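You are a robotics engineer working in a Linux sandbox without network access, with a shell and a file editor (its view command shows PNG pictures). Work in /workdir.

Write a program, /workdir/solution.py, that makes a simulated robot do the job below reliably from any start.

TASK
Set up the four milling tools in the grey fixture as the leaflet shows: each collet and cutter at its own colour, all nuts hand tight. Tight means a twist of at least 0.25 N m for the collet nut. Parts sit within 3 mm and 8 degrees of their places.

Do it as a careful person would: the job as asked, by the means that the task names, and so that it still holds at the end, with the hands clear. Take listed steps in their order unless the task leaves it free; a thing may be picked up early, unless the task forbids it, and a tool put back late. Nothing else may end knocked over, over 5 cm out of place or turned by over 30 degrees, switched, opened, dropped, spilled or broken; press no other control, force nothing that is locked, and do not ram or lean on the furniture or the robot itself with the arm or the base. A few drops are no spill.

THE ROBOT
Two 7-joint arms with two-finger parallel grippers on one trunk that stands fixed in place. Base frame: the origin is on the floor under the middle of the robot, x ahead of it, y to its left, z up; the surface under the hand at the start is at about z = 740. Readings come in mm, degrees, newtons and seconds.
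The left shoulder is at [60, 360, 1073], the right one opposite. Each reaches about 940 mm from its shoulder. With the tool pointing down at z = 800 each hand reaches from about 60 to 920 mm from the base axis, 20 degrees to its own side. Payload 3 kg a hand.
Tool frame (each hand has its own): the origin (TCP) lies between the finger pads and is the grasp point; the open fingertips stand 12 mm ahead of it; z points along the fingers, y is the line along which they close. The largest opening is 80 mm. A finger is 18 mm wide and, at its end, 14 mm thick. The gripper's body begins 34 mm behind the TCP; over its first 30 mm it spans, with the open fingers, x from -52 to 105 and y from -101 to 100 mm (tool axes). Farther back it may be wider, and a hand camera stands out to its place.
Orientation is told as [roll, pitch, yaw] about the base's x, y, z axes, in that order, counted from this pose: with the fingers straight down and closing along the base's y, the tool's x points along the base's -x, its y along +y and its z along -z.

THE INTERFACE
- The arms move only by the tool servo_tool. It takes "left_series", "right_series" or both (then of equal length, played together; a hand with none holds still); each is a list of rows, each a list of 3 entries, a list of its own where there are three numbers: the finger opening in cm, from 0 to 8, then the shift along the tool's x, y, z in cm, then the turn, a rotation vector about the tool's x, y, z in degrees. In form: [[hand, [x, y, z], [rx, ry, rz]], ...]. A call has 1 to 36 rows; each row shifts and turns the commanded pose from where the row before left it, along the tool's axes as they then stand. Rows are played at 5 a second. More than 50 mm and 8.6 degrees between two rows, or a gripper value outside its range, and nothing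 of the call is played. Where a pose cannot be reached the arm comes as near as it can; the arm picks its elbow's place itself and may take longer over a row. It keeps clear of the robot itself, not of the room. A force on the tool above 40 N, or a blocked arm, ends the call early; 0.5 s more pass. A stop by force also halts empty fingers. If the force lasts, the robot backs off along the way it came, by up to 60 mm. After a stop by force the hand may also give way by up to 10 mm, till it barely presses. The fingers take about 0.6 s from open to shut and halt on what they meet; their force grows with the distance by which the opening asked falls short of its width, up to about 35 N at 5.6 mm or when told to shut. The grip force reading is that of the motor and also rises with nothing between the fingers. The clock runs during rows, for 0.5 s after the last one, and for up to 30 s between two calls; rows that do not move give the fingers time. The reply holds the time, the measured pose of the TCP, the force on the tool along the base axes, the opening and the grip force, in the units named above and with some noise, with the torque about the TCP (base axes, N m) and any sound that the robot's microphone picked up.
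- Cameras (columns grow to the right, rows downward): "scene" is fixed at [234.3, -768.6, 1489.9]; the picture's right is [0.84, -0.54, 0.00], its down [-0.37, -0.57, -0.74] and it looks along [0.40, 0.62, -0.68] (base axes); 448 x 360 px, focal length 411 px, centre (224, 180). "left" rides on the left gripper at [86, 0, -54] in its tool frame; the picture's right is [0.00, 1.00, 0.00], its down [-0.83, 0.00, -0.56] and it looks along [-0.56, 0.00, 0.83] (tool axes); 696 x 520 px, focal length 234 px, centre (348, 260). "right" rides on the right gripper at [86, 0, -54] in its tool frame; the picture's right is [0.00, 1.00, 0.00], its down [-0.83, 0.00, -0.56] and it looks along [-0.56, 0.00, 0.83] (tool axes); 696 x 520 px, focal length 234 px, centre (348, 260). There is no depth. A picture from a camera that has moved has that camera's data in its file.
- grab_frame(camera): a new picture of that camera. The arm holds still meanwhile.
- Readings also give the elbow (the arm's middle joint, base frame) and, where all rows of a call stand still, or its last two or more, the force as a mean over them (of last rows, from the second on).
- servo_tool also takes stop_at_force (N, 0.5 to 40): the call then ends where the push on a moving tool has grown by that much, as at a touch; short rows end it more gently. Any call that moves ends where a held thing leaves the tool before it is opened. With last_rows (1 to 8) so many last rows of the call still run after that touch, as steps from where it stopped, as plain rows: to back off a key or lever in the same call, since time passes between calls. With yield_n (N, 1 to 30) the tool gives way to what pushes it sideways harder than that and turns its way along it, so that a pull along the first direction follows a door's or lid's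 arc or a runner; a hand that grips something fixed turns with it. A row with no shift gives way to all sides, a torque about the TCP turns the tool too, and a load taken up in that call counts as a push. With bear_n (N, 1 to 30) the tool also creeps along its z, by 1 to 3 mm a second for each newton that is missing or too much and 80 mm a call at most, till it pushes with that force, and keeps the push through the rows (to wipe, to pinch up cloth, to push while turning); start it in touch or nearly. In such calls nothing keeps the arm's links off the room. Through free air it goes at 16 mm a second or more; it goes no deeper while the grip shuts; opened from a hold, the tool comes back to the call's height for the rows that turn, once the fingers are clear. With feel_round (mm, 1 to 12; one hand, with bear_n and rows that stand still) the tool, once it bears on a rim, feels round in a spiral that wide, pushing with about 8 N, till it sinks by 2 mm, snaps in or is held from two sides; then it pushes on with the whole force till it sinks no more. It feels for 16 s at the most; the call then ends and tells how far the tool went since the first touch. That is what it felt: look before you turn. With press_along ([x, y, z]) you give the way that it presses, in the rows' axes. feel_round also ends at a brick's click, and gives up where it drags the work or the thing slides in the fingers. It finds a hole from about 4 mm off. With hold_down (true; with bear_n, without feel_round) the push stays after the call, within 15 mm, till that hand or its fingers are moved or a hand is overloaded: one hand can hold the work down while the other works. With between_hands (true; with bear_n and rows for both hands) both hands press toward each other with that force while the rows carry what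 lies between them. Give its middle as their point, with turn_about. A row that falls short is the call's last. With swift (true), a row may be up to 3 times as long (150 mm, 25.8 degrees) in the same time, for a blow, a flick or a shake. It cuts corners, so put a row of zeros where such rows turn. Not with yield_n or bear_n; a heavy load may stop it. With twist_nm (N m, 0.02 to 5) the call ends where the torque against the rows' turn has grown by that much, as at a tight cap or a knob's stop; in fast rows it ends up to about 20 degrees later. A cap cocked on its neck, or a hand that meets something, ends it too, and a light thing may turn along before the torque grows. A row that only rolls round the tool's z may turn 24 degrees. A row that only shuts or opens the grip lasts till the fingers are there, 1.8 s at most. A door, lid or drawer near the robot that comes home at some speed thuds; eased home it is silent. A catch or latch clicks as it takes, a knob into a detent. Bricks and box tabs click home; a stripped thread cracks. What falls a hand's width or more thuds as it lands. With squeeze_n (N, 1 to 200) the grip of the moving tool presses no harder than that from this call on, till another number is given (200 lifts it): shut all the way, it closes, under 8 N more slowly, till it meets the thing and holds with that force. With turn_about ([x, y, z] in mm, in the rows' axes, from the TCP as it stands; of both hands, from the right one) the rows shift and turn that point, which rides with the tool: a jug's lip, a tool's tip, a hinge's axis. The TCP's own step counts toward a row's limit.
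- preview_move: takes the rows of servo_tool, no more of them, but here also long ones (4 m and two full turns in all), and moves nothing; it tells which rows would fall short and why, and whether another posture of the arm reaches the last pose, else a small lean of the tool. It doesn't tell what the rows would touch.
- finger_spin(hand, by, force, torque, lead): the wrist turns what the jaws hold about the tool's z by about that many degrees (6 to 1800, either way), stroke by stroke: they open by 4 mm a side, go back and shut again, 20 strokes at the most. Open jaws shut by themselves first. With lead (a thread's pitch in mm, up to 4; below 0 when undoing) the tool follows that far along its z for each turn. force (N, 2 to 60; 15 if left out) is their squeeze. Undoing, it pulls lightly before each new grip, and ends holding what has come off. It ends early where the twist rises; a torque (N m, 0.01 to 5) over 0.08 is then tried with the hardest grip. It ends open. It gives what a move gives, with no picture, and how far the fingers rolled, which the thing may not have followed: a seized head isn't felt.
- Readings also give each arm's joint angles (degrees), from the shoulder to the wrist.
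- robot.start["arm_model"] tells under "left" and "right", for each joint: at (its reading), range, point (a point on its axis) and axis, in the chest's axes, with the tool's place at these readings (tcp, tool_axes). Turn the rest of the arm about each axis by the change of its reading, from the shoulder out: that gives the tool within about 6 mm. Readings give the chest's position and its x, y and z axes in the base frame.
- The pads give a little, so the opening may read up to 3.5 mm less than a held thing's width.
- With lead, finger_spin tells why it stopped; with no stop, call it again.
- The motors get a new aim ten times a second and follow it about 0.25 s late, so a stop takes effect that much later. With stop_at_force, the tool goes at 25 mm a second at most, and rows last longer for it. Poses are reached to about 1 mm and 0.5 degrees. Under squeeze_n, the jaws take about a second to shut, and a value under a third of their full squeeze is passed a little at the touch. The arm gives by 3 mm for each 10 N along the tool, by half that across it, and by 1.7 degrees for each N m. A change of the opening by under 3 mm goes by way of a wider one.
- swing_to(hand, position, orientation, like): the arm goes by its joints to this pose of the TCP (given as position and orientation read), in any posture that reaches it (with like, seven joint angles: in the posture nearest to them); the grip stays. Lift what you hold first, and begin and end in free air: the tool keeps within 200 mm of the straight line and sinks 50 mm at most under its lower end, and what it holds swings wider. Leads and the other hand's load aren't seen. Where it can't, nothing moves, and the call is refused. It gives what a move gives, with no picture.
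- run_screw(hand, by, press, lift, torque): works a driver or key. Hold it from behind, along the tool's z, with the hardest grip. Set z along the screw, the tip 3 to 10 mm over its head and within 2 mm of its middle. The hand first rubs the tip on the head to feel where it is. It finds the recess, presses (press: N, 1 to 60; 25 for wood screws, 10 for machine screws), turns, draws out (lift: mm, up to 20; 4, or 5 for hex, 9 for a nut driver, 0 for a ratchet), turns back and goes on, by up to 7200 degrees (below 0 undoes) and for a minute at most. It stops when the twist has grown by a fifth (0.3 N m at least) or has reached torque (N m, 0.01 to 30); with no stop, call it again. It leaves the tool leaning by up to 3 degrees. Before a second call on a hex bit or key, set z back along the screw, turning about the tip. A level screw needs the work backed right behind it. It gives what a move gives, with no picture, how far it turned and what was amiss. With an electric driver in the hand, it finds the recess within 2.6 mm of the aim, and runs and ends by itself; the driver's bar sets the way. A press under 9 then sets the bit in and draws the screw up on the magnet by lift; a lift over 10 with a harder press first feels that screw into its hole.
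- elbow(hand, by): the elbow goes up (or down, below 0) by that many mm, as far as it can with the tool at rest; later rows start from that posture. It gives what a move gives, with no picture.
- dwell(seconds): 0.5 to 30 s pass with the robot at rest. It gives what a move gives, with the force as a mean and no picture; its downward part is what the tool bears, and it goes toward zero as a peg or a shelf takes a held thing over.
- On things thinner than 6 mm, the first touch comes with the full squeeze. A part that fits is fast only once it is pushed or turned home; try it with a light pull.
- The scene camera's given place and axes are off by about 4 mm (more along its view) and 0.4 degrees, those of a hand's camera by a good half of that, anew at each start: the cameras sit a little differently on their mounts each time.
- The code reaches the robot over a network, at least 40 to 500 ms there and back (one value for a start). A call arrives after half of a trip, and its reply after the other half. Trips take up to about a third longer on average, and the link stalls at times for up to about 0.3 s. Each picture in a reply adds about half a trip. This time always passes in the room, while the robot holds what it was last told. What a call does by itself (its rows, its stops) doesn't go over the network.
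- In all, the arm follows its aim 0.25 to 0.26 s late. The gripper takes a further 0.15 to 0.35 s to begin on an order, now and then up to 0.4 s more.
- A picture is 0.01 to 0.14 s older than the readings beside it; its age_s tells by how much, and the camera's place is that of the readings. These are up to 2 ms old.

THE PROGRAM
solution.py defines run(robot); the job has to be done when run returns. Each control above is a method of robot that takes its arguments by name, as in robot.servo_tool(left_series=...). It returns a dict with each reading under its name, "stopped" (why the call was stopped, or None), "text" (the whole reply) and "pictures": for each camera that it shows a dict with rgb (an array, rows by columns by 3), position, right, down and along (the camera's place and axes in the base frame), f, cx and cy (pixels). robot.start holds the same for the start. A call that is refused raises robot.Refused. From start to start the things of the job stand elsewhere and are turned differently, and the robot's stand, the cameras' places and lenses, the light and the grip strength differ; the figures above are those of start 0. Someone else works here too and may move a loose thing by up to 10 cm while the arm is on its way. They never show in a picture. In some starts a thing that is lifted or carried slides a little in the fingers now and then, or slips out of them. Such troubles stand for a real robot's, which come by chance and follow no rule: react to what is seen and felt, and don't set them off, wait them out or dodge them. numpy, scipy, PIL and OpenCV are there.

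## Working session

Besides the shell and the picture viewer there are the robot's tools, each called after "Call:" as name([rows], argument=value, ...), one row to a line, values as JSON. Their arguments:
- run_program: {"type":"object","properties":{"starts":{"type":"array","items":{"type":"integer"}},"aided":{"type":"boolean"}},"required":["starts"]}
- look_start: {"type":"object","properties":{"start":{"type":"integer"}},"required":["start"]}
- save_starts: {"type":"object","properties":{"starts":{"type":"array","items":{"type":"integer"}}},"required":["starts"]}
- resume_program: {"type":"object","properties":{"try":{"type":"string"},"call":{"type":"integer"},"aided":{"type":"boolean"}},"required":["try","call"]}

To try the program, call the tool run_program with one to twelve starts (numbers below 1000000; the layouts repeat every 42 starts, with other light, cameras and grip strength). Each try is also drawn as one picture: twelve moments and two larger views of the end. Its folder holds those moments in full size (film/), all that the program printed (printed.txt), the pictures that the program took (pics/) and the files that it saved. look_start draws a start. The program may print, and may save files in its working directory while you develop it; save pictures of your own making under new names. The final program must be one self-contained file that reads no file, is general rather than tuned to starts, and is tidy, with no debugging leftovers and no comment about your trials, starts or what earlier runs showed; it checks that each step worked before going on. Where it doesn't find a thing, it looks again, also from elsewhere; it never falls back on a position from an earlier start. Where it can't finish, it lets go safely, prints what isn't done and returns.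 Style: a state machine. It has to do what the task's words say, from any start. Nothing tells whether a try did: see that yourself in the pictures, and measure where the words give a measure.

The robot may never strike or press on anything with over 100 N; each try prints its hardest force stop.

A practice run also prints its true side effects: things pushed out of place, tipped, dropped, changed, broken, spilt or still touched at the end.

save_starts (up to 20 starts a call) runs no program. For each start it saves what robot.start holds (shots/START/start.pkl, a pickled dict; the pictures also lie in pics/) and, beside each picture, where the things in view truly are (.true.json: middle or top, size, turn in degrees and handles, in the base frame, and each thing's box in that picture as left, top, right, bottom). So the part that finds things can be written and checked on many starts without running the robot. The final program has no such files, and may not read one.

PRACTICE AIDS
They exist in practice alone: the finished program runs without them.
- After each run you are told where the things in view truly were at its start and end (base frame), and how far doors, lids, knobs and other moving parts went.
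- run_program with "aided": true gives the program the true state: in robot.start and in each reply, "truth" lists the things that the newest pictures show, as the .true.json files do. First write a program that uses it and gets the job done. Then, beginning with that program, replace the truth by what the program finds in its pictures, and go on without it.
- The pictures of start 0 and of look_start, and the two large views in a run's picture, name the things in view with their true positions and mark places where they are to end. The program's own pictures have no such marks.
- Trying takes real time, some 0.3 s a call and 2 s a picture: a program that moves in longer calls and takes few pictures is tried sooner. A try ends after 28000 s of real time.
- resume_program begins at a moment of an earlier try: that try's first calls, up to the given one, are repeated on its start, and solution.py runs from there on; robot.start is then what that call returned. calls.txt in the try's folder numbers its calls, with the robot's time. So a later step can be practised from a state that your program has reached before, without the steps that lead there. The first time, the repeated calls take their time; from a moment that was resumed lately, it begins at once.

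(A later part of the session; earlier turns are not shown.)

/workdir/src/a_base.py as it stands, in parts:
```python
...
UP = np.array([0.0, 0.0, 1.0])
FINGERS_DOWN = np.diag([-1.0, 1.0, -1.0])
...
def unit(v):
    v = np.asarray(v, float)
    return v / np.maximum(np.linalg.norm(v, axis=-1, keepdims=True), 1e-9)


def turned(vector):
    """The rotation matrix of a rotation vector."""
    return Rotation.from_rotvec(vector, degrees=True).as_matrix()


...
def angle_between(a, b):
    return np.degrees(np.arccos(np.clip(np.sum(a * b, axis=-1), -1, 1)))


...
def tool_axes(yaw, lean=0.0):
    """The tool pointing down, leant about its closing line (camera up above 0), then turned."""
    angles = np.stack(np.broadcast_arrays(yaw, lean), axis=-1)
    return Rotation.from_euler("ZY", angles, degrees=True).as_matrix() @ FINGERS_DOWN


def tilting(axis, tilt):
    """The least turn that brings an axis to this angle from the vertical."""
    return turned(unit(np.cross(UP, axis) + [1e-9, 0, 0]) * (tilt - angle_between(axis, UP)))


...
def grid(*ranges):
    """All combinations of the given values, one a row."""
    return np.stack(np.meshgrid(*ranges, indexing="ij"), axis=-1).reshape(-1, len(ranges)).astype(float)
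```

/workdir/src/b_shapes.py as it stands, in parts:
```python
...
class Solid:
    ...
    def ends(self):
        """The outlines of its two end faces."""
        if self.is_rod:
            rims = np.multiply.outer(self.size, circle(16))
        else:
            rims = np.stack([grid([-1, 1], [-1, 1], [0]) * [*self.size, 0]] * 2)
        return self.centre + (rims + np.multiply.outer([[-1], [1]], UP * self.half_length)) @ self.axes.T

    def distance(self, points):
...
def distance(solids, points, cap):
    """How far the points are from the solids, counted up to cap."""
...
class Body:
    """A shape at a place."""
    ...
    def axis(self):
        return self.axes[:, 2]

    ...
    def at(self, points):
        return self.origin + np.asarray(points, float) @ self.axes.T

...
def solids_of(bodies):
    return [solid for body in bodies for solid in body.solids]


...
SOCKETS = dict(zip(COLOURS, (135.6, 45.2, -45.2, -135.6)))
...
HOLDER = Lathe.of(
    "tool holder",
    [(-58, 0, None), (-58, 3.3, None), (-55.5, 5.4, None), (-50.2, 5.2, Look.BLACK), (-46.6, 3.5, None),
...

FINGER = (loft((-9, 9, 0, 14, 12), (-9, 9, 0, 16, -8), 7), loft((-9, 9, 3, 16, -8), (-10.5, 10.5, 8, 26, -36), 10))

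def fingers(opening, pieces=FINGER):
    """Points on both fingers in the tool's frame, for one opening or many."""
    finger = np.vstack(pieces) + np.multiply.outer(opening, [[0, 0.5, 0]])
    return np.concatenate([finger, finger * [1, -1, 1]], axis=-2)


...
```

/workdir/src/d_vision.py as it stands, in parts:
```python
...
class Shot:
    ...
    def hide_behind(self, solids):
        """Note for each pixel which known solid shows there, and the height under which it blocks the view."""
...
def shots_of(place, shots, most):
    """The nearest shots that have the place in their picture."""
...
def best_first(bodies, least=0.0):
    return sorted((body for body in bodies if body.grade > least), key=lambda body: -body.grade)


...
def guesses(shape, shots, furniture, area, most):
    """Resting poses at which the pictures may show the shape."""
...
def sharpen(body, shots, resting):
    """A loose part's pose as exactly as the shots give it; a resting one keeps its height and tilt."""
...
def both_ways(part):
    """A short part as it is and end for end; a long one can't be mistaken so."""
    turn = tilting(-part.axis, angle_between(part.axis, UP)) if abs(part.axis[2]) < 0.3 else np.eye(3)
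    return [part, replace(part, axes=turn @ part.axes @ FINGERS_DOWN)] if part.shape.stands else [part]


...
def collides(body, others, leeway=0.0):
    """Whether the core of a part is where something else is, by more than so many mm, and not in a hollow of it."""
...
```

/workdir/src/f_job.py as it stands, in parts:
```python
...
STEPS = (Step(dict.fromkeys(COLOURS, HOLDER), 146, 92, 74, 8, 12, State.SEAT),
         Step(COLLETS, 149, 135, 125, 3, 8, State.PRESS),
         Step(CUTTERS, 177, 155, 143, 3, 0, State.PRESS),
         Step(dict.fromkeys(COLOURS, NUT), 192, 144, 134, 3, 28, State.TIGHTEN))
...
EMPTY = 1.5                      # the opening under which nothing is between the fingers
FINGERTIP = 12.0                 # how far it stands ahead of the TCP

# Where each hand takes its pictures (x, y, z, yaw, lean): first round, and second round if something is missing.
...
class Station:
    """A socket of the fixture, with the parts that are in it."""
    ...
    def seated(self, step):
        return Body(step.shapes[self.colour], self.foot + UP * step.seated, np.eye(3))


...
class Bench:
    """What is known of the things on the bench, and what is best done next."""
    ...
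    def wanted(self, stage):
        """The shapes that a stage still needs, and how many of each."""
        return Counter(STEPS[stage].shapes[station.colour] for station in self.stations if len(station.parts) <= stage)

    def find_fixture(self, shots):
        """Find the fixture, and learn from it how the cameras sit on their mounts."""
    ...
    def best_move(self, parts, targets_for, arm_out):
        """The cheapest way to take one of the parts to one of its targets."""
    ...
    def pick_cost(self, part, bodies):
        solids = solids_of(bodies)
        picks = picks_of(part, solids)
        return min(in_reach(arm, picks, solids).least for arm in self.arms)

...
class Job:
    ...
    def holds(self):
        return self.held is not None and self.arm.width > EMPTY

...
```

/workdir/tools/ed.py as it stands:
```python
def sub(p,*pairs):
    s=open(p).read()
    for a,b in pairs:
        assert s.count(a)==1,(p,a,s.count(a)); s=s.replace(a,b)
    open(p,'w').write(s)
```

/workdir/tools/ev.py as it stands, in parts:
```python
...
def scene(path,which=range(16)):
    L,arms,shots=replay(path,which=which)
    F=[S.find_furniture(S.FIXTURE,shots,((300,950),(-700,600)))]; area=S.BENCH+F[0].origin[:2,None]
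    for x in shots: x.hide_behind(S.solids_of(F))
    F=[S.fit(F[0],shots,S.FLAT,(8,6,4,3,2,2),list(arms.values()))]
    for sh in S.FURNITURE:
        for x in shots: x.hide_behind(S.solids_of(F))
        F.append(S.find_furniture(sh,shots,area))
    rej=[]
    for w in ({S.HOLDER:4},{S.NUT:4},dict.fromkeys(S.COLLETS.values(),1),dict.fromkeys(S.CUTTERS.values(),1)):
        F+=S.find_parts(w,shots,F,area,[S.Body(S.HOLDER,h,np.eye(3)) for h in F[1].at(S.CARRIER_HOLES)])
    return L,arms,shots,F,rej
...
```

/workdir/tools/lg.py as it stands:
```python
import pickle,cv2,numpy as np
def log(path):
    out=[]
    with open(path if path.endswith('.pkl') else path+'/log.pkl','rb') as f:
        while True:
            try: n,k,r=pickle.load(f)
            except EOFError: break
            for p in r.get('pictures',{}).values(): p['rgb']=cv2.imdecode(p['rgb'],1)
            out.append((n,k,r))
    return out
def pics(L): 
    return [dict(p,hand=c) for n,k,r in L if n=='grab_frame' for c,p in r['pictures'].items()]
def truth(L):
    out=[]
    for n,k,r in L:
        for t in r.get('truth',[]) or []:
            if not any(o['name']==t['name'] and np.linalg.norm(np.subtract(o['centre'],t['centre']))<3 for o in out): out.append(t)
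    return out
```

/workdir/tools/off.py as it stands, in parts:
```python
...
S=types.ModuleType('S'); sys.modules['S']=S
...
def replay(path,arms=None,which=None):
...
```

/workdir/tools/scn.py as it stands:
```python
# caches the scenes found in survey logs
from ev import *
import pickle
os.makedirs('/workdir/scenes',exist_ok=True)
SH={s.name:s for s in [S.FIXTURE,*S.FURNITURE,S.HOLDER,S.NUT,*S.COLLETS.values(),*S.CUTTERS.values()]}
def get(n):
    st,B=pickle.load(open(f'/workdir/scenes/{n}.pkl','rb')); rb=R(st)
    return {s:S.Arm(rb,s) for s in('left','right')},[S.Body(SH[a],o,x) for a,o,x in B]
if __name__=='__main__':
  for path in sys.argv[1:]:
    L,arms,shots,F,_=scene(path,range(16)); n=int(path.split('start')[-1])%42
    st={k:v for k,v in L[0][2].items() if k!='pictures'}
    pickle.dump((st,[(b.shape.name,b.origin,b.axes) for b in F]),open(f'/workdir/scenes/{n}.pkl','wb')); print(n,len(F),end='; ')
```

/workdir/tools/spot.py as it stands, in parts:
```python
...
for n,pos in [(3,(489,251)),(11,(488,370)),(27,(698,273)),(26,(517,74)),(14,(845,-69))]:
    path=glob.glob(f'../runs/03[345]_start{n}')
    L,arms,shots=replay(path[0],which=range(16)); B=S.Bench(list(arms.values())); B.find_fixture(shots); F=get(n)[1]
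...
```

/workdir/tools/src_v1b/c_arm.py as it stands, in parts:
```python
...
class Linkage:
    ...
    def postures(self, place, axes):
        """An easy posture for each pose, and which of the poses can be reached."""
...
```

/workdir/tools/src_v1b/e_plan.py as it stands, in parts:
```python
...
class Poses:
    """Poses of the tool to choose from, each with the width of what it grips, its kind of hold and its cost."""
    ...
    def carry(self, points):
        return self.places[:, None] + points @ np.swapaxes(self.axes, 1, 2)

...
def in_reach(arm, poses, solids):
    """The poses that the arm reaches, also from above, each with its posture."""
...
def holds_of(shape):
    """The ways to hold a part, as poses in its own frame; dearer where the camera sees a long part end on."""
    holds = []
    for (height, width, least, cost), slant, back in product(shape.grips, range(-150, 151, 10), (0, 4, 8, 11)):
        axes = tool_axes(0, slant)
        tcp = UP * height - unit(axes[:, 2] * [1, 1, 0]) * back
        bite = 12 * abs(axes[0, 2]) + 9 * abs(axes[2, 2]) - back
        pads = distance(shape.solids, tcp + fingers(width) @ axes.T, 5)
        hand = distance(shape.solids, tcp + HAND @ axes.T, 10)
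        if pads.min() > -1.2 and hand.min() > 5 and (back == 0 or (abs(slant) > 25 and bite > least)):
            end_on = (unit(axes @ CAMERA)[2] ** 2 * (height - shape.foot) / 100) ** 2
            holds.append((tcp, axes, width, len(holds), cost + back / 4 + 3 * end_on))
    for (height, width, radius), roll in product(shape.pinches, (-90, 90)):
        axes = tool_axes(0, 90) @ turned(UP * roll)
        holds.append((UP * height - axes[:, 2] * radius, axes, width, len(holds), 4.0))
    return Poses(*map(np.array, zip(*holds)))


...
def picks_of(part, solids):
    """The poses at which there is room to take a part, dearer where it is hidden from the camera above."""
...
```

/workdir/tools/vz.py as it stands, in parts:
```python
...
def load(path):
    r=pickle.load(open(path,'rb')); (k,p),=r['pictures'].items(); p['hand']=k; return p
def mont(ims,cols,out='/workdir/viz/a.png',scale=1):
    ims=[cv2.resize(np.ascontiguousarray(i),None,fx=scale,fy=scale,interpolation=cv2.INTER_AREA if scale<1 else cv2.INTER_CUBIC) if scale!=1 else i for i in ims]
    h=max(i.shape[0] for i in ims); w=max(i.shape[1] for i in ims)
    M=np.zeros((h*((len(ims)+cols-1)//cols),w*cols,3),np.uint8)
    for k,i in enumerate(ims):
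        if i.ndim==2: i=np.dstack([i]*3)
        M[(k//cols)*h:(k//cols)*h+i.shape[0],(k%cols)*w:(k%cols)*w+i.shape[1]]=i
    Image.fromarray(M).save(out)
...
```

```bash
cd /workdir/tools; sed -i 's/(-700,600)))/(-700,600)),0.3)/; s/S.find_furniture(sh,shots,area)/S.find_furniture(sh,shots,area,0.47)/' ev.py; cat > m27.py <<'E'
from off import *
from scn import get
n=27; pos=(698,273)
path=glob.glob(f'../runs/03[345]_start{n}')
L,arms,shots=replay(path[0],which=range(16)); B=S.Bench(list(arms.values())); B.find_fixture(shots); F=get(n)[1]
print([(b.origin,b.axis) for b in F if b.shape is S.HOLDER]); print([(t['centre'],t['tilt']) for t in truth(L) if t['name']=='tool holder'])
for s in shots: s.hide_behind(S.solids_of(F[:4]))
G=S.best_first(S.guesses(S.HOLDER,shots,F[:4],S.BENCH+B.fixture.origin[:2,None],60),0.4)
k=0
for i,g in enumerate(G[:90]):
    c=S.collides(g,F[:4],15)
    if c: continue
    k+=1
    r=S.sharpen(g,S.shots_of(g.origin,shots,10),True); print(i,k,g.origin.round(),g.axis,round(g.grade,2),'->',r.origin.round(),r.axis,'%.2f'%r.grade)
    if k>40: break
E
python3 m27.py
```

```text
[(array([536.13, -45.41, 762.65]), array([-0.73, -0.69, -0.  ])), (array([771.46, -10.68, 762.42]), array([-1.  ,  0.01, -0.  ])), (array([453.12, 188.43, 762.67]), array([ 0.93,  0.38, -0.  ])), (array([672.64, 261.74, 763.13]), array([ 0.93,  0.36, -0.02]))]
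[([536.0, -45.0, 763.0], 90), ([771.0, -11.0, 763.0], 90), ([698.0, 273.0, 763.0], 90), ([453.0, 188.0, 763.0], 90)]
0 1 [223. 344. 761.] [0.48 0.83 0.28] 0.71 -> [224. 350. 761.] [0.71 0.65 0.27] 0.38
1 2 [228. 332. 763.] [0.1  0.99 0.  ] 0.69 -> [227. 341. 763.] [-0.26  0.96  0.  ] 0.31
2 3 [537. -43. 763.] [-0.67 -0.74  0.  ] 0.69 -> [536. -45. 763.] [-0.73 -0.69 -0.  ] 0.71
3 4 [228. 334. 763.] [0.1  0.99 0.  ] 0.69 -> [227. 339. 763.] [-0.21  0.98 -0.  ] 0.34
4 5 [769. -10. 763.] [-1.  0.  0.] 0.68 -> [771. -11. 762.] [-1.    0.01 -0.  ] 0.69
5 6 [451. 190. 763.] [0.91 0.41 0.  ] 0.68 -> [453. 188. 763.] [ 0.93  0.38 -0.  ] 0.66
6 7 [538. -47. 763.] [-0.67 -0.74  0.  ] 0.68 -> [536. -45. 763.] [-0.73 -0.69 -0.  ] 0.71
7 8 [534. -45. 763.] [-0.67 -0.74  0.  ] 0.68 -> [536. -45. 763.] [-0.73 -0.69 -0.  ] 0.71
8 9 [223. 336. 761.] [0.48 0.83 0.28] 0.68 -> [222. 342. 761.] [0.38 0.89 0.27] 0.39
9 10 [769. -13. 763.] [-1.  0.  0.] 0.67 -> [771. -11. 762.] [-1.    0.01 -0.  ] 0.69
10 11 [675. 262. 763.] [0.91 0.41 0.  ] 0.65 -> [673. 260. 763.] [ 0.9   0.44 -0.01] 0.46
11 12 [537. -44. 761.] [-0.64 -0.71  0.28] 0.65 -> [536. -45. 761.] [-0.68 -0.7   0.22] 0.52
12 13 [676. 262. 763.] [0.91 0.41 0.  ] 0.65 -> [673. 262. 763.] [ 0.93  0.36 -0.01] 0.48
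13 14 [455. 187. 763.] [0.91 0.41 0.  ] 0.65 -> [453. 188. 763.] [ 0.92  0.38 -0.  ] 0.66
14 15 [538. -46. 761.] [-0.64 -0.71  0.28] 0.64 -> [536. -44. 760.] [-0.66 -0.71  0.23] 0.52
15 16 [653. 240. 763.] [-0.5  -0.87  0.  ] 0.64 -> [652. 234. 763.] [-0.4  -0.92 -0.01] 0.44
16 17 [223. 312. 761.] [0.48 0.83 0.28] 0.63 -> [224. 324. 761.] [0.22 0.94 0.27] 0.37
17 18 [774. -13. 761.] [-0.96  0.    0.28] 0.63 -> [772.  -9. 761.] [-0.97  0.06  0.25] 0.46
18 19 [774. -10. 761.] [-0.96  0.    0.28] 0.62 -> [771.  -9. 761.] [-0.97  0.06  0.25] 0.46
19 20 [653. 237. 763.] [-0.5  -0.87  0.  ] 0.62 -> [655. 236. 763.] [-0.41 -0.91 -0.  ] 0.45
20 21 [678. 259. 763.] [0.91 0.41 0.  ] 0.62 -> [673. 262. 763.] [ 0.93  0.36 -0.02] 0.48
21 22 [ 632. -890.  798.] [0. 0. 1.] 0.61 -> [ 632. -903.  798.] [ 0. -0.  1.] 0.24
22 23 [ 626. -890.  798.] [0. 0. 1.] 0.6 -> [ 632. -903.  798.] [ 0. -0.  1.] 0.24
23 24 [730.  11. 763.] [-0.67  0.74  0.  ] 0.59 -> [732.  13. 763.] [-0.6  0.8 -0. ] 0.47
24 25 [677. 261. 761.] [0.88 0.39 0.28] 0.59 -> [676. 262. 761.] [0.86 0.44 0.25] 0.41
25 26 [676. 262. 761.] [0.88 0.39 0.28] 0.59 -> [676. 262. 760.] [0.86 0.44 0.25] 0.41
26 27 [697. 230. 763.] [-0.81  0.59  0.  ] 0.59 -> [694. 222. 763.] [-0.78  0.62 -0.01] 0.40
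27 28 [738.  13. 761.] [-0.64  0.71  0.28] 0.59 -> [729.  17. 761.] [-0.5   0.82  0.26] 0.43
28 29 [ 632. -869.  798.] [0. 0. 1.] 0.59 -> [ 633. -882.  798.] [-0.  0.  1.] 0.19
29 30 [730.  14. 761.] [-0.64  0.71  0.28] 0.59 -> [729.  17. 761.] [-0.54  0.79  0.28] 0.43
30 31 [729.  15. 763.] [ 0.67 -0.74  0.  ] 0.58 -> [731.  21. 763.] [ 0.54 -0.84 -0.02] 0.47
31 32 [700. 276. 761.] [-0.78 -0.57  0.28] 0.58 -> [702. 275. 761.] [-0.75 -0.61  0.26] 0.43
32 33 [ 626. -869.  798.] [0. 0. 1.] 0.58 -> [ 632. -877.  798.] [0. 0. 1.] 0.18
33 34 [226. 311. 763.] [0.31 0.95 0.  ] 0.57 -> [222. 319. 763.] [ 0.42  0.91 -0.  ] 0.39
34 35 [696. 223. 763.] [-0.5   0.87  0.  ] 0.57 -> [690. 220. 763.] [-0.44  0.9  -0.  ] 0.45
35 36 [782. -11. 761.] [-0.96  0.    0.28] 0.57 -> [772.  -9. 762.] [-0.97  0.07  0.25] 0.46
36 37 [724.  12. 761.] [ 0.64 -0.71  0.28] 0.56 -> [729.  20. 761.] [ 0.49 -0.82  0.28] 0.44
37 38 [657. 233. 761.] [0.64 0.71 0.28] 0.56 -> [655. 231. 761.] [0.74 0.6  0.3 ] 0.43
38 39 [548. -45. 763.] [-0.81 -0.59  0.  ] 0.56 -> [536. -45. 763.] [-0.73 -0.69 -0.  ] 0.71
39 40 [546. -44. 761.] [-0.64 -0.71  0.28] 0.56 -> [536. -44. 760.] [-0.67 -0.71  0.23] 0.51
40 41 [653. 239. 761.] [-0.48 -0.83  0.28] 0.56 -> [655. 231. 761.] [-0.41 -0.88  0.25] 0.44
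```

```bash
cd /workdir/tools; python3 - <<'E'
from ed import sub
sub('../src/d_vision.py',
('''    """A short part as it is and end for end; a long one can't be mistaken so."""
    turn = tilting(-part.axis, angle_between(part.axis, UP)) if abs(part.axis[2]) < 0.3 else np.eye(3)
    return [part, replace(part, axes=turn @ part.axes @ FINGERS_DOWN)] if part.shape.stands else [part]
''','''    """A part as it is and end for end: a short one about its middle, a long one about its mark."""
    turn = tilting(-part.axis, angle_between(part.axis, UP)) if abs(part.axis[2]) < 0.3 else np.eye(3)
    axes, pivot = turn @ part.axes @ FINGERS_DOWN, np.zeros(3) if part.shape.stands else part.shape.mark[0]
    return [part, Body(part.shape, part.at(pivot) - axes @ pivot, axes)]
'''))
E
ls ../runs | grep -E "^(011|033|034|035)_" | sed 's#^#../runs/#' > /tmp/all.txt; wc -l /tmp/all.txt
(nohup python3 allv.py ../runs/034_start27 $(grep -v start27 /tmp/all.txt) > /tmp/v1.txt 2>&1 &) ; timeout 500 python3 dry.py 14 26 30 31 39 2>&1 | cut -c1-420; cat /tmp/v1.txt | cut -c1-300
```

```text
42 /tmp/all.txt
14 54s l4 r6 [holder@529,45 w28.0 r2] r2 [nut@827,-104 w42.0 r3] [holder@844,-69 w28.0 r3] r4 | r1 r1 r1 r1 | r0 r0 r0 r0 | r2 r2 r2/20 l3 |
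26 50s [holder@517,75 w28.0 r2] r3 r6 [holder@702,65 w32.0 r3] r4 [holder@798,147 w16.0 l6] l3 | l1 r2 r1 r1 | r0 r0 r0 r0 | r2 r3/20 r3/20 r3/20 |
30 42s r4 r7 l9 [holder@807,191 w32.0 l3] l4 | r2 r1 r1 r1 | r0 r0 r0 r0 | r2 r2/20 r6/20 r8/30 |
31 56s r3 r3 [holder@876,223 w28.0 l3] l3 [holder@508,175 w28.0 l3] l3 | r2 r1 r1 r3/30 | r0 r0 r0 r0 | r2 r2/20 r2/20 l3/20 |
39 19s r3 r7 [holder@715,203 w16.0 l5] l3 **STUCK [('tool holder', [842.0, 34.0, 763.0])]**
27 True 20 48s 0.60 0.68 0.69 0.56 worst 1.4
1 True 20 46s 0.59 0.64 0.72 0.59 worst 1.4
12 True 20 47s 0.60 0.68 0.69 0.60 worst 1.5
13 True 20 45s 0.61 0.71 0.71 0.63 worst 1.7
```

```bash
cd /workdir/tools; cat > p39.py <<'E'
from scn import *
arms,F=get(39); A=list(arms.values())
for b in F[:8]: print(b.shape.name,b.origin,b.axis if b.shape is S.HOLDER else round(yaw(b)))
part=min(F,key=lambda b:np.linalg.norm(b.origin-[842,34,763]))
solids=S.solids_of([b for b in F if b is not part and not (b.shape is S.HOLDER)])
for step in (10,5,2.5):
    S.YAWS=np.arange(0,360,step); t0=time.time()
    P=S.picks_of(part,solids); print(step,len(P),P.least,'%.1fs'%(time.time()-t0))
    for i in range(min(len(P),5)): print('    ',P.costs[i].round(1),P.widths[i],P.openings[i],P.holds[i],P.axes[i,:,2],P.axes[i,:,0],P.places[i])
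    for a in A:
        Q=S.in_reach(a,P,solids); print('  ',a.side,len(Q),Q.costs[:4],Q.widths[:4])
E
python3 p39.py; ls ../runs/035_start39 ../runs/035_start39/pics | head -40
```

```text
fixture [ 680.41 -269.87  740.01] 0
carrier [700.11  69.72 740.  ] 90
block [ 682.19 -595.55  740.  ] 2
leaflet [ 962.26 -325.5   740.  ] 2
tool holder [ 594.48 -249.61  762.66] [-0.87 -0.5  -0.  ]
tool holder [ 409.47 -126.35  762.88] [-0.12 -0.99 -0.  ]
tool holder [714.84 202.88 761.7 ] [-1.    0.02 -0.  ]
tool holder [841.64  33.79 762.63] [ 0.02  1.   -0.  ]
10 30 4.14499052880453 0.5s
     4.1 16.0 32.0 137 [-0. -0. -1.] [-1.    0.02 -0.  ] [841.93  47.81 792.62]
     4.2 16.0 32.0 137 [-0.17  0.   -0.98] [-0.98  0.02  0.17] [847.14  47.7  792.17]
     4.2 16.0 32.0 138 [-0.17  0.   -0.98] [ 0.98 -0.02 -0.17] [847.14  47.7  792.17]
     4.3 16.0 32.0 138 [-0. -0. -1.] [ 1.   -0.02  0.  ] [841.93  47.81 792.62]
     4.3 16.0 32.0 137 [-0.34  0.01 -0.94] [-0.94  0.02  0.34] [852.19  47.59 790.81]
   left 0 [] []
   right 0 [] []
5 63 4.14499052880453 0.1s
     4.1 16.0 32.0 137 [-0. -0. -1.] [-1.    0.02 -0.  ] [841.93  47.81 792.62]
     4.2 16.0 32.0 137 [-0.09  0.   -1.  ] [-1.    0.02  0.09] [844.55  47.75 792.51]
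     4.2 16.0 32.0 138 [-0.09  0.   -1.  ] [ 1.   -0.02 -0.09] [844.55  47.75 792.51]
     4.2 16.0 32.0 138 [-0.17  0.   -0.98] [ 0.98 -0.02 -0.17] [847.14  47.7  792.17]
     4.2 16.0 32.0 137 [-0.17  0.   -0.98] [-0.98  0.02  0.17] [847.14  47.7  792.17]
   left 1 [7.62] [16.]
   right 0 [] []
2.5 119 4.1436890631335945 0.2s
     4.1 16.0 32.0 137 [-0.04  0.   -1.  ] [-1.    0.02  0.04] [843.24  47.78 792.59]
     4.1 16.0 32.0 137 [-0. -0. -1.] [-1.    0.02 -0.  ] [841.93  47.81 792.62]
     4.2 16.0 32.0 137 [-0.09  0.   -1.  ] [-1.    0.02  0.09] [844.55  47.75 792.51]
     4.2 16.0 32.0 137 [-0.13  0.   -0.99] [-0.99  0.02  0.13] [845.85  47.72 792.36]
     4.2 16.0 32.0 138 [-0.13  0.   -0.99] [ 0.99 -0.02 -0.13] [845.85  47.72 792.36]
   left 3 [7.31 7.62 9.71] [16. 16. 16.]
   right 0 [] []
../runs/035_start39:
calls.txt
film
film.png
log.pkl
pics
printed.txt
reviews.pkl
solution.py
trace.txt

../runs/035_start39/pics:
000_left.json
000_left.png
000_right.json
000_right.png
000_scene.json
000_scene.png
006_left.json
006_left.png
009_left.json
009_left.png
013_left.json
013_left.png
017_left.json
017_left.png
021_left.json
021_left.png
025_left.json
025_left.png
029_left.json
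029_left.png
037_right.json
037_right.png
040_right.json
040_right.png
044_right.json
044_right.png
047_right.json
047_right.png
```

```bash
cd /workdir/tools; cat > st.py <<'E'
from scn import *
for n in range(0,42,4):
    st,_=pickle.load(open(f'/workdir/scenes/{n}.pkl','rb')); print(n,st['chest position'],st['chest axes'][0],st['arm_model']['left']['point'][0])
print(st['arm_model']['left']['range']); print(st['arm_model']['left']['point'],st['arm_model']['left']['tcp'],st['arm_model']['left']['at'])
L=log('../runs/032_start943317'); st=L[0][2]; print(st['chest position'],st['chest axes'][0])
E
python3 st.py; tail -5 ../runs/032_start943317/trace.txt; ls ../runs/032_start943317 | head -30;  cat /tmp/v1.txt | cut -c1-300
```

```text
0 [0.0, 0.0, 1073.0] [1.0, -0.0004, 0.0] [60.0, 360.0, 0.0]
4 [0.0, -0.0, 1072.8] [1.0, -0.0004, 0.0] [60.0, 360.0, 0.0]
8 [-0.2, 0.1, 1073.1] [1.0, -0.0004, 0.0] [60.0, 360.0, 0.0]
12 [0.1, -0.1, 1073.0] [1.0, 0.0, 0.0] [60.0, 360.0, 0.0]
16 [0.1, -0.0, 1073.1] [1.0, -0.0004, 0.0] [60.0, 360.0, 0.0]
20 [-0.1, -0.1, 1072.9] [1.0, 0.0, 0.0] [60.0, 360.0, 0.0]
24 [-0.1, 0.1, 1072.9] [1.0, -0.0004, 0.0] [60.0, 360.0, 0.0]
28 [-0.1, 0.1, 1073.0] [1.0, -0.0004, 0.0] [60.0, 360.0, 0.0]
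32 [0.0, -0.0, 1073.1] [1.0, -0.0004, 0.0] [60.0, 360.0, 0.0]
36 [-0.0, 0.3, 1072.9] [1.0, 0.0, 0.0] [60.0, 360.0, 0.0]
40 [-0.0, 0.1, 1073.0] [1.0, -0.0004, 0.0] [60.0, 360.0, 0.0]
[[-164.0, 164.0], [-99.0, 99.0], [-164.0, 164.0], [6.0, 174.0], [-164.0, 164.0], [-33.0, 179.0], [-209.0, 119.0]]
[[60.0, 360.0, 0.0], [60.0, 360.0, 0.0], [55.3, 360.8, 316.0], [135.4, 340.9, 317.2], [499.0, 251.1, 199.0], [499.0, 251.1, 199.0], [584.4, 230.0, 92.0]] [584.4, 230.0, -8.0] [9.32, -0.87, 4.59, 120.5, 0.07, 60.36, 13.85]
calls.txt
film
film.png
pics
printed.txt
solution.py
27 True 20 48s 0.60 0.68 0.69 0.56 worst 1.4
1 True 20 46s 0.59 0.64 0.72 0.59 worst 1.4
12 True 20 47s 0.60 0.68 0.69 0.60 worst 1.5
13 True 20 45s 0.61 0.71 0.71 0.63 worst 1.7
15 True 20 40s 0.59 0.74 0.68 0.62 worst 1.7Traceback (most recent call last):
  File "/workdir/tools/st.py", line 5, in <module>
    L=log('../runs/032_start943317'); st=L[0][2]; print(st['chest position'],st['chest axes'][0])
  File "/workdir/tools/lg.py", line 4, in log
    with open(path if path.endswith('.pkl') else path+'/log.pkl','rb') as f:
         ~~~~^^^^^^^^^^^^^^^^^^^^^^^^^^^^^^^^^^^^^^^^^^^^^^^^^^^^^^^^^
FileNotFoundError: [Errno 2] No such file or directory: '../runs/032_start943317/log.pkl'
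tail: cannot open '../runs/032_start943317/trace.txt' for reading: No such file or directory
```

```bash
cd /workdir/tools; python3 - <<'E'
from ed import sub
sub('../src/e_plan.py',
('''    for (height, width, radius), roll in product(shape.pinches, (-90, 90)):
        axes = tool_axes(0, 90) @ turned(UP * roll)
        holds.append((UP * height - axes[:, 2] * radius, axes, width, len(holds), 4.0))
''','''    for (height, width, radius), roll, skew in product(shape.pinches, (-90, 90), (0, -15, 15, -32, 32)):
        straight = tool_axes(0, 90) @ turned(UP * roll)
        axes, tips = straight @ turned([0, skew, 0]), UP * height - straight[:, 2] * (radius - FINGERTIP)
        lift = FINGERTIP * axes[:, 2] + 9 * abs(np.sin(np.radians(skew))) * straight[:, 2] / 2
        holds.append((tips - lift, axes, width, len(holds), 4 + abs(skew) / 10))
'''))
sub('../src/f_job.py',('FINGERTIP = 12.0                 # how far it stands ahead of the TCP\n',''))
sub('../src/b_shapes.py',('FINGER = (loft','FINGERTIP = 12.0                # how far it stands ahead of the TCP\nFINGER = (loft'))
E
cat > p39.py <<'E'
from scn import *
from dataclasses import replace
arms,F=get(39); A=list(arms.values())
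part0=min(F,key=lambda b:np.linalg.norm(b.origin-[842,34,763]))
solids=S.solids_of([b for b in F if b is not part0 and not (b.shape is S.HOLDER)])
for dx in (-6,-3,0,3,6,10,15):
    part=replace(part0,origin=part0.origin+[dx,0,0])
    P=S.picks_of(part,solids); Q=S.in_reach(A[0],P,solids); print(dx,len(P),len(Q),Q.costs[:4],Q.widths[:4],Q.holds[:4],Q.axes[:1,:,2],Q.places[:1]-part.origin)
H=S.holds_of(S.HOLDER)
for i in range(len(H)-10,len(H)):
    f=H.places[i]+S.fingers(16.)@H.axes[i].T; print(i,H.places[i],H.axes[i,:,2],np.hypot(f[:,0],f[:,1]).min().round(1))
E
python3 p39.py
```

```text
-6 76 6 [7.31 7.92 8.24 9.33] [16. 16. 16. 16.] [142 137 144 143] [[ 0.17 -0.   -0.98]] [[-4.91 14.12 29.54]]
-3 76 4 [ 8.4   9.34 10.43 10.54] [16. 16. 16. 16.] [144 143 145 141] [[ 0.26 -0.01 -0.97]] [[-2.81 14.08 30.75]]
0 84 2 [8.66 9.39] [16. 16.] [144 143] [[ 0.26 -0.01 -0.97]] [[-2.81 14.08 30.75]]
3 86 2 [9.08 9.48] [16. 16.] [144 143] [[ 0.26 -0.01 -0.97]] [[-2.81 14.08 30.75]]
6 86 2 [9.63 9.8 ] [16. 16.] [143 144] [[ 0.26 -0.01 -0.97]] [[-12.39  14.28  28.18]]
10 87 1 [10.] [16.] [143] [[ 0.26 -0.01 -0.97]] [[-12.39  14.28  28.18]]
15 95 1 [10.98] [16.] [143] [[ 0.26 -0.01 -0.97]] [[-12.39  14.28  28.18]]
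137 [30.  0. 14.] [-1.  0. -0.] 18.2
138 [30.76 -3.11 14.  ] [-0.97  0.26 -0.  ] 18.6
139 [30.76  3.11 14.  ] [-0.97 -0.26 -0.  ] 18.6
140 [30.56 -6.36 14.  ] [-0.85  0.53 -0.  ] 17.4
141 [30.56  6.36 14.  ] [-0.85 -0.53 -0.  ] 17.4
142 [30.  0. 14.] [-1.  0. -0.] 18.2
143 [30.76  3.11 14.  ] [-0.97 -0.26 -0.  ] 18.6
144 [30.76 -3.11 14.  ] [-0.97  0.26 -0.  ] 18.6
145 [30.56  6.36 14.  ] [-0.85 -0.53 -0.  ] 17.4
146 [30.56 -6.36 14.  ] [-0.85  0.53 -0.  ] 17.4
```

```bash
cd /workdir/tools; python3 - <<'E'
from ed import sub
sub('../src/e_plan.py',
('''    for (height, width, radius), roll, skew in product(shape.pinches, (-90, 90), (0, -15, 15, -32, 32)):
        straight = tool_axes(0, 90) @ turned(UP * roll)
        axes, tips = straight @ turned([0, skew, 0]), UP * height - straight[:, 2] * (radius - FINGERTIP)
        lift = FINGERTIP * axes[:, 2] + 9 * abs(np.sin(np.radians(skew))) * straight[:, 2] / 2
        holds.append((tips - lift, axes, width, len(holds), 4 + abs(skew) / 10))
''','''    for (height, width, radius), roll, skew in product(shape.pinches, (-90, 90), (0, -15, 15)):
        axes = tool_axes(0, 90) @ turned(UP * roll)
        tcp = UP * height - axes[:, 2] * (radius + abs(skew) / 15)
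        holds.append((tcp, axes @ turned([0, skew, 0]), width, len(holds), 4 + abs(skew) / 10))
'''))
E
python3 p39.py; cat > p0.py <<'E'
from scn import *
from dataclasses import replace
for n in map(int,sys.argv[1:]):
    arms,F=get(n); A=list(arms.values()); B=S.Bench(A); B.fixture=F[0]; B.furniture={b.shape:b for b in F[1:4]}; B.loose=F[4:]
    B.stations=[S.Station(c,F[0].at([0,y,0])) for c,y in S.SOCKETS.items()]; o=[]
    for p in B.loose:
        st=[i for i in range(1,4) if p.shape in B.wanted(i)]
        if not st: continue
        cs=[B.pick_cost(p,F[:4]+[s.seated(x) for s in B.stations for x in S.STEPS[:k]]) for k in (st[0]+1,)]
        if cs[0]>5:
            cs+=[B.pick_cost(p,F[:4]+[s.seated(x) for s in B.stations for x in S.STEPS[:k]]) for k in range(st[0],-1,-1)]
            o.append(f'{p.shape.name}@{p.origin[0]:.0f},{p.origin[1]:.0f} later {np.round(cs,1)} now {B.best_move([p],B.spots_for,A[1]).cost:.1f}')
    print(n,*o,sep=' ; ',flush=True)
E
timeout 550 python3 p0.py $(seq 0 41)
```

```text
-6 49 4 [ 7.31  7.92  8.31 10.23] [16. 16. 16. 16.] [140 137 142 141] [[ 0.17 -0.   -0.98]] [[-4.91 14.12 29.54]]
-3 49 2 [ 8.57 10.23] [16. 16.] [142 141] [[ 0.26 -0.01 -0.97]] [[ 0.3  14.02 30.99]]
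0 57 2 [ 9.   10.25] [16. 16.] [142 141] [[ 0.26 -0.01 -0.97]] [[ 0.3  14.02 30.99]]
3 59 2 [ 9.74 10.3 ] [16. 16.] [142 141] [[ 0.26 -0.01 -0.97]] [[ 0.3  14.02 30.99]]
6 59 1 [10.39] [16.] [141] [[ 0.26 -0.01 -0.97]] [[-15.2   14.34  26.84]]
10 60 1 [10.63] [16.] [141] [[ 0.26 -0.01 -0.97]] [[-15.2   14.34  26.84]]
15 68 1 [11.26] [16.] [141] [[ 0.26 -0.01 -0.97]] [[-15.2   14.34  26.84]]
133 [  0.  -0. -20.] [-0.98  0.    0.17] 8.0
134 [  0.  -0. -20.] [-0.94  0.    0.34] 8.0
135 [  0.  -0. -20.] [-0.87  0.    0.5 ] 8.0
136 [  0.  -0. -20.] [-0.77  0.    0.64] 8.0
137 [30.  0. 14.] [-1.  0. -0.] 18.2
138 [31.  0. 14.] [-0.97  0.26 -0.  ] 18.0
139 [31.  0. 14.] [-0.97 -0.26 -0.  ] 18.0
140 [30.  0. 14.] [-1.  0. -0.] 18.2
141 [31.  0. 14.] [-0.97 -0.26 -0.  ] 18.0
142 [31.  0. 14.] [-0.97  0.26 -0.  ] 18.0
0 ; collet nut@875,-56 later [inf inf inf inf 4.2] now 9.8 ; collet nut@758,-89 later [7.4 7.4 4.7 4.7 4.7] now 4.9
1 ; collet nut@827,-18 later [6.9 6.9 5.3 4.  0.5] now 1.8
2
3
4 ; collet nut@840,1 later [inf inf inf inf 2.3] now 3.0
5
6
7
8
9
10
11
12
13
14
15 ; collet nut@825,-36 later [5.8 5.8 2.1 1.5 0.4] now 1.3 ; blue collet@667,-267 later [7.4 7.4 7.4] now 16.1
16
17
18 ; collet nut@816,-66 later [6.  6.  1.  0.6 0.3] now 2.9
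19 ; collet nut@785,-6 later [8.6 8.6 1.6 0.8 0.3] now 0.9
20 ; collet nut@698,156 later [7.6 7.6 7.4 7.4 7.4] now 9.1 ; collet nut@804,-14 later [inf inf 1.9 1.3 0.5] now 0.8
21
22
23
24
25 ; collet nut@831,-91 later [10.2 10.2  1.6  1.   0.5] now 0.8 ; collet nut@750,-75 later [6.9 6.9 2.6 2.5 2.5] now 2.7
26
27
28 ; collet nut@848,-78 later [6.3 6.3 1.7 1.3 0.4] now 0.9
29 ; collet nut@879,-66 later [inf inf inf inf 4.2] now 4.9 ; collet nut@746,-32 later [inf inf inf inf inf] now inf
30 ; collet nut@704,4 later [6.8 6.8 6.6 6.6 6.6] now 7.3
31
32 ; collet nut@748,-282 later [5.9 5.9 5.5 5.5 3. ] now 3.4 ; collet nut@818,-102 later [5.4 5.4 1.3 0.8 0.3] now 0.5 ; collet nut@831,29 later [7.8 7.8 5.  3.8 1.9] now 3.3
33 ; collet nut@871,-128 later [inf inf 4.6 3.  0.6] now 1.2
34
35
36 ; collet nut@706,87 later [6.7 5.  1.9 1.7 1.5] now 5.2
37 ; collet nut@845,32 later [10.9 10.6  5.2  4.   1.3] now 3.4
38 ; collet nut@823,-25 later [inf inf 3.  2.  0.4] now 1.3
39 ; collet nut@748,-198 later [5.6 5.6 5.  5.  3. ] now 3.4
40
41
```

```bash
cd /workdir/tools; cat > top.py <<'E'
# top view of cached scenes
from scn import *
ims=[]
for n in map(int,sys.argv[1:]):
    arms,F=get(n); im=np.full((560,760,3),255,np.uint8); c=F[0].origin
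    def uv(P): return np.round(np.stack([380-(P[...,1]-c[1]-80)*0.9,500-(P[...,0]-c[0]+200)*0.9],-1)).astype(np.int32)
    for b in F:
        for s in b.solids:
            cv2.polylines(im,[cv2.convexHull(uv(s.ends().reshape(-1,3)))],True,(0,0,200) if b.shape is S.NUT else (200,0,0) if b.shape is S.HOLDER else (0,0,0),1)
        if b.shape in (S.NUT,S.HOLDER): cv2.putText(im,f'{b.origin[0]:.0f},{b.origin[1]:.0f},{b.origin[2]:.0f}',tuple(uv(b.origin).tolist()),0,.4,(0,130,0),1)
    cv2.putText(im,str(n),(5,20),0,.7,(0,0,0),1); ims.append(im)
mont(ims,2,scale=1)
E
python3 top.py 29 0; cat vz.py
```

```text
import numpy as np, pickle, cv2
from PIL import Image
def load(path):
    r=pickle.load(open(path,'rb')); (k,p),=r['pictures'].items(); p['hand']=k; return p
def mont(ims,cols,out='/workdir/viz/a.png',scale=1):
    ims=[cv2.resize(np.ascontiguousarray(i),None,fx=scale,fy=scale,interpolation=cv2.INTER_AREA if scale<1 else cv2.INTER_CUBIC) if scale!=1 else i for i in ims]
    h=max(i.shape[0] for i in ims); w=max(i.shape[1] for i in ims)
    M=np.zeros((h*((len(ims)+cols-1)//cols),w*cols,3),np.uint8)
    for k,i in enumerate(ims):
        if i.ndim==2: i=np.dstack([i]*3)
        M[(k//cols)*h:(k//cols)*h+i.shape[0],(k%cols)*w:(k%cols)*w+i.shape[1]]=i
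    Image.fromarray(M).save(out)
def axes(p): return np.array([p['right'],p['down'],p['along']])
def proj(p,X):
    c=(np.asarray(X,float)-p['position'])@axes(p).T
    return np.stack([p['cx']+p['f']*c[...,0]/c[...,2],p['cy']+p['f']*c[...,1]/c[...,2]],-1)
def ray(p,uv):
    d=np.array([(uv[0]-p['cx'])/p['f'],(uv[1]-p['cy'])/p['f'],1])@axes(p); return d/np.linalg.norm(d)
def tri(obs):
    A=np.zeros((3,3)); b=np.zeros(3)
    for p,uv in obs:
        d=ray(p,uv); M=np.eye(3)-np.outer(d,d); A+=M; b+=M@p['position']
    return np.linalg.solve(A,b)
def plane(p,o,u,v,us,vs):
    X=np.asarray(o,float)+us[None,:,None]*np.asarray(u,float)+vs[:,None,None]*np.asarray(v,float)
    m=(proj(p,X)-.5).astype(np.float32)
    return cv2.remap(p['rgb'],m[...,0],m[...,1],cv2.INTER_CUBIC)
def grid(a,us,vs,step=10):
    a=a.copy()
    for k in range(int(np.ceil(min(us)/step)),int(max(us)//step)+1):
        i=int(np.argmin(abs(us-k*step))); a[::4,i]=(255,255,0) if k%5==0 else (0,200,255)
        if k%5==0: cv2.putText(a,str(k*step),(i+2,12),0,.45,(255,255,0),1)
    for k in range(int(np.ceil(min(vs)/step)),int(max(vs)//step)+1):
        i=int(np.argmin(abs(vs-k*step))); a[i,::4]=(255,255,0) if k%5==0 else (0,200,255)
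        if k%5==0: cv2.putText(a,str(k*step),(2,i-2),0,.45,(255,255,0),1)
    return a
```

View /workdir/viz/a.png

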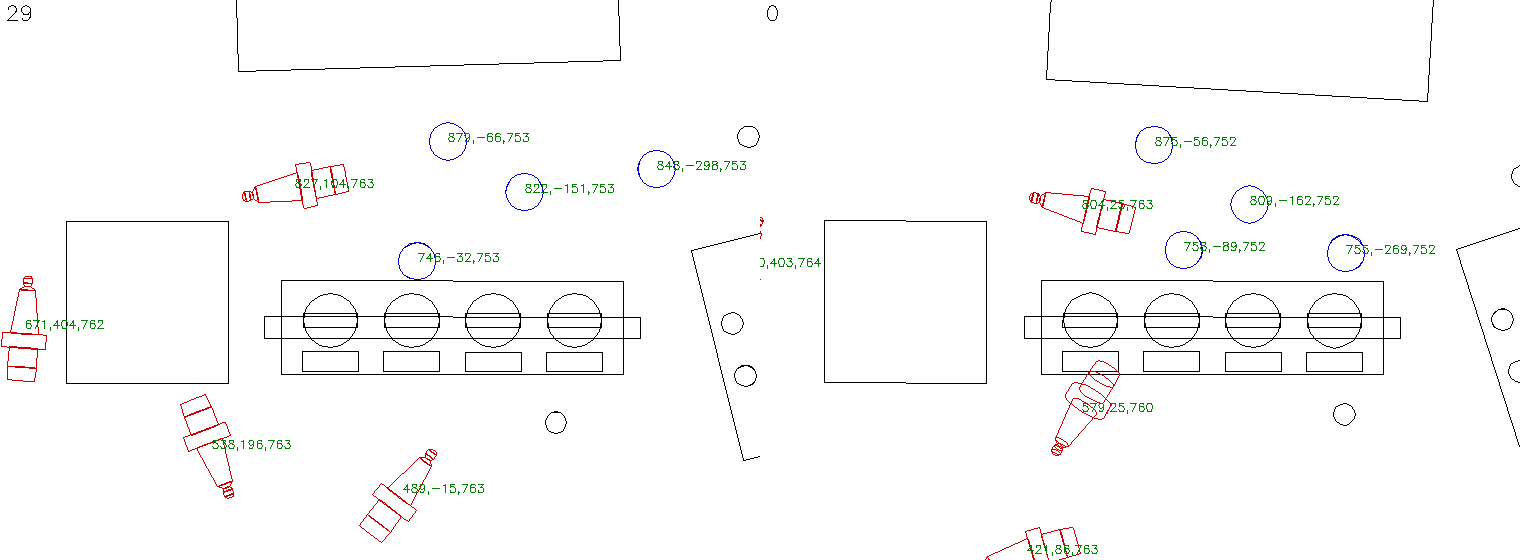

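```bash
cd /workdir/tools; cat > p29.py <<'E'
from scn import *
from scipy.spatial.transform import Rotation
arms,F=get(29); A=list(arms.values())
part=min(F,key=lambda b:np.linalg.norm(b.origin-[746,-32,753])); print(part.origin,F[0].origin,yaw(F[0]),[t['centre'] for t in truth(log('../runs/035_start29')) if t['name']=='collet nut'])
solids=S.solids_of(F[:4])
G=S.grid(np.arange(0,360,5),np.arange(-50,51,5),[0,-10,10],[-8,-4,0,4,8],[11,14,17])
axes=S.tool_axes(G[:,0],G[:,1])@S.turned(np.outer(G[:,2],[1,0,0]))
places=part.origin+S.UP*G[:,4:5]+S.unit(axes[:,:,0]*[1,1,0])*G[:,3:4]
P=S.Poses(places,axes,np.full(len(G),42.),np.arange(len(G)),np.zeros(len(G)))
gap=np.concatenate([S.distance(solids,P[i:i+3000].carry(S.HAND),10).min(axis=1) for i in range(0,len(P),3000)])
fg=np.concatenate([S.distance(solids,P[i:i+3000].carry(S.fingers(49.)),10).min(axis=1) for i in range(0,len(P),3000)])
ok=(gap>2)&(fg>1); print(ok.sum()); P=P[ok]
for a in A:
    Q=S.in_reach(a,P,solids); print(a.side,len(Q))
    o=np.argsort(-(np.minimum(gap[Q.holds],6)-abs(G[Q.holds,3])/4-(G[Q.holds,4]-11)/3-Q.costs/3))
    for i in o[:22]: h=Q.holds[i]; print('   ',G[h],'gap %.1f fg %.1f cost %.1f q4 %.0f'%(gap[h],fg[h],Q.costs[i],Q.postures[i,3]))
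E
python3 p29.py
```

```text
[745.62 -31.91 752.59] [679.81 -71.2  740.  ] -0.04850209676965003 [[879.0, -65.0, 752.0], [746.0, -31.0, 752.0], [823.0, -150.0, 752.0], [848.0, -298.0, 752.0]]
6055
left 0
right 61
    [345.  20. -10.  -4.  14.] gap 6.7 fg 2.2 cost 1.9 q4 37
    [345.  20. -10.  -4.  11.] gap 4.9 fg 2.1 cost 2.1 q4 36
    [350.  20. -10.   4.  17.] gap 6.9 fg 3.1 cost 1.5 q4 38
    [345.  20. -10.  -4.  17.] gap 6.7 fg 4.2 cost 1.7 q4 37
    [165. -20.  10.   4.  11.] gap 3.6 fg 2.1 cost 2.1 q4 36
    [  5.  15. -10.   0.  17.] gap 4.5 fg 10.0 cost 2.2 q4 35
    [175. -15.  10.   8.  11.] gap 4.3 fg 10.0 cost 1.8 q4 37
    [165. -20.  10.   4.  14.] gap 4.0 fg 2.2 cost 1.9 q4 37
    [  0.  15. -10.  -4.  17.] gap 5.0 fg 10.0 cost 2.0 q4 36
    [355.  20. -10.   8.  17.] gap 6.9 fg 2.3 cost 2.3 q4 35
    [165. -20.  10.   4.  17.] gap 4.8 fg 4.2 cost 1.7 q4 38
    [170. -15.  10.   8.  11.] gap 3.4 fg 10.0 cost 0.7 q4 44
    [350.  15. -10.  -8.  17.] gap 5.2 fg 10.0 cost 0.6 q4 45
    [165. -15.  10.   8.  11.] gap 2.9 fg 7.2 cost 0.2 q4 49
    [175. -15.  10.   8.  14.] gap 4.3 fg 10.0 cost 1.7 q4 38
    [350.  15.   0.   8.  17.] gap 5.4 fg 7.3 cost 1.8 q4 37
    [  5.  15. -10.   0.  14.] gap 2.5 fg 10.0 cost 2.3 q4 35
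    [345.  15. -10.  -8.  17.] gap 4.8 fg 7.6 cost 0.2 q4 50
    [355.  15. -10.  -8.  17.] gap 5.2 fg 10.0 cost 1.5 q4 38
    [345.  20. -10.   0.  17.] gap 2.8 fg 3.7 cost 0.9 q4 42
    [  5.  15. -10.   4.  17.] gap 3.8 fg 7.9 cost 1.1 q4 41
    [ 15.  15. -10.   8.  17.] gap 5.2 fg 8.8 cost 2.2 q4 35
```

```bash
cd /workdir/tools; cat > p29.py <<'E'
from scn import *
arms,F=get(29); A=list(arms.values())
part=min(F,key=lambda b:np.linalg.norm(b.origin-[746,-32,753]))
solids=S.solids_of(F[:4]); r=np.random.default_rng(0); N=150000
G=r.uniform([0,-60,-40,-10,0],[360,60,40,10,22],(N,5))
axes=S.tool_axes(G[:,0],G[:,1])@S.turned(np.outer(G[:,2],[1,0,0]))
places=part.origin+S.UP*G[:,4:5]+S.unit(axes[:,:,0]*[1,1,0])*G[:,3:4]
side=S.unit(axes[:,:,1]*[1,1,0]); bite=[]; ys=[]
for s in (1,-1):
    pts=part.origin+s*20.8*side[:,None]+np.linspace(-12,10,12)[:,None]*S.UP; loc=np.einsum('nmi,nij->nmj',pts-places[:,None],axes)
    bite.append(np.minimum(9-abs(loc[...,0]),12-loc[...,2]).max(axis=1))
bite=np.minimum(*bite)
hull=part.at(part.shape.hull); y=np.einsum('mi,ni->nm',hull,axes[:,:,1])-np.einsum('ni,ni->n',places,axes[:,:,1])[:,None]
W=np.ptp(y,axis=1); places=places+axes[:,:,1]*((y.max(1)+y.min(1))/2)[:,None]
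P=S.Poses(places,axes,W,np.arange(N),np.zeros(N))[bite>2.5]; print(len(P))
def g(f): return np.concatenate([(lambda X: np.minimum(S.distance(solids,X,12).min(axis=1),X[...,2].min(axis=1)-740))(f(P[i:i+3000])) for i in range(0,len(P),3000)])
gap=np.zeros(N); fg=np.zeros(N); gap[P.holds]=g(lambda p:p.carry(S.HAND)); fg[P.holds]=g(lambda p:p.carry(S.fingers(p.widths+7)))
P=P[(gap[P.holds]>3)&(fg[P.holds]>1)]; print(len(P))
for a in A:
    Q=S.in_reach(a,P,solids); print(a.side,len(Q))
    h=Q.holds; o=np.argsort(-np.minimum.reduce([gap[h]-2,bite[h],fg[h]+2]))
    for i in o[:25]: h=Q.holds[i]; print('   ',G[h].round(),'gap %.1f fg %.1f bite %.1f cost %.1f q4 %.0f'%(gap[h],fg[h],bite[h],Q.costs[i],Q.postures[i,3]))
E
python3 p29.py; cat /tmp/v1.txt | cut -c1-200
```

```text
69108
918
left 0
right 2
    [  9.  14. -13.  -3.  14.] gap 4.1 fg 4.0 bite 2.8 cost 2.3 q4 35
    [ 0. 15. -9. -5. 16.] gap 3.7 fg 8.3 bite 2.5 cost 2.3 q4 35
27 True 20 48s 0.60 0.68 0.69 0.56 worst 1.4
1 True 20 46s 0.59 0.64 0.72 0.59 worst 1.4
12 True 20 47s 0.60 0.68 0.69 0.60 worst 1.5
13 True 20 45s 0.61 0.71 0.71 0.63 worst 1.7
15 True 20 40s 0.59 0.74 0.68 0.62 worst 1.7
18 True 20 70s 0.59 0.51 0.70 0.59 worst 1.4
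2 True 20 60s 0.59 0.67 0.70 0.55 worst 1.6
24 True 20 73s 0.58 0.70 0.68 0.63 worst 1.1 [green cutter [578.0, -482.0, 781.0] tilt 0: e0.6 a0 g0.53] **MISS collet nut [808.0, -178.0, 752.0] 0**
32 True 20 42s 0.60 0.69 0.74 0.59 worst 1.8
35 True 20 46s 0.59 0.71 0.68 0.60 worst 1.7
38 False 19 87s 0.60 0.52 0.66 0.60 worst 1.5 **MISS tool holder [624.0, 465.0, 761.0] 74** [blue collet [672.0, -338.0, 763.0] tilt 0: e0.2 a0 g0.54]
4 True 20 55s 0.60 0.54 0.69 0.62 worst 1.5
41 True 20 60s 0.59 0.75 0.66 0.58 worst 1.9
```

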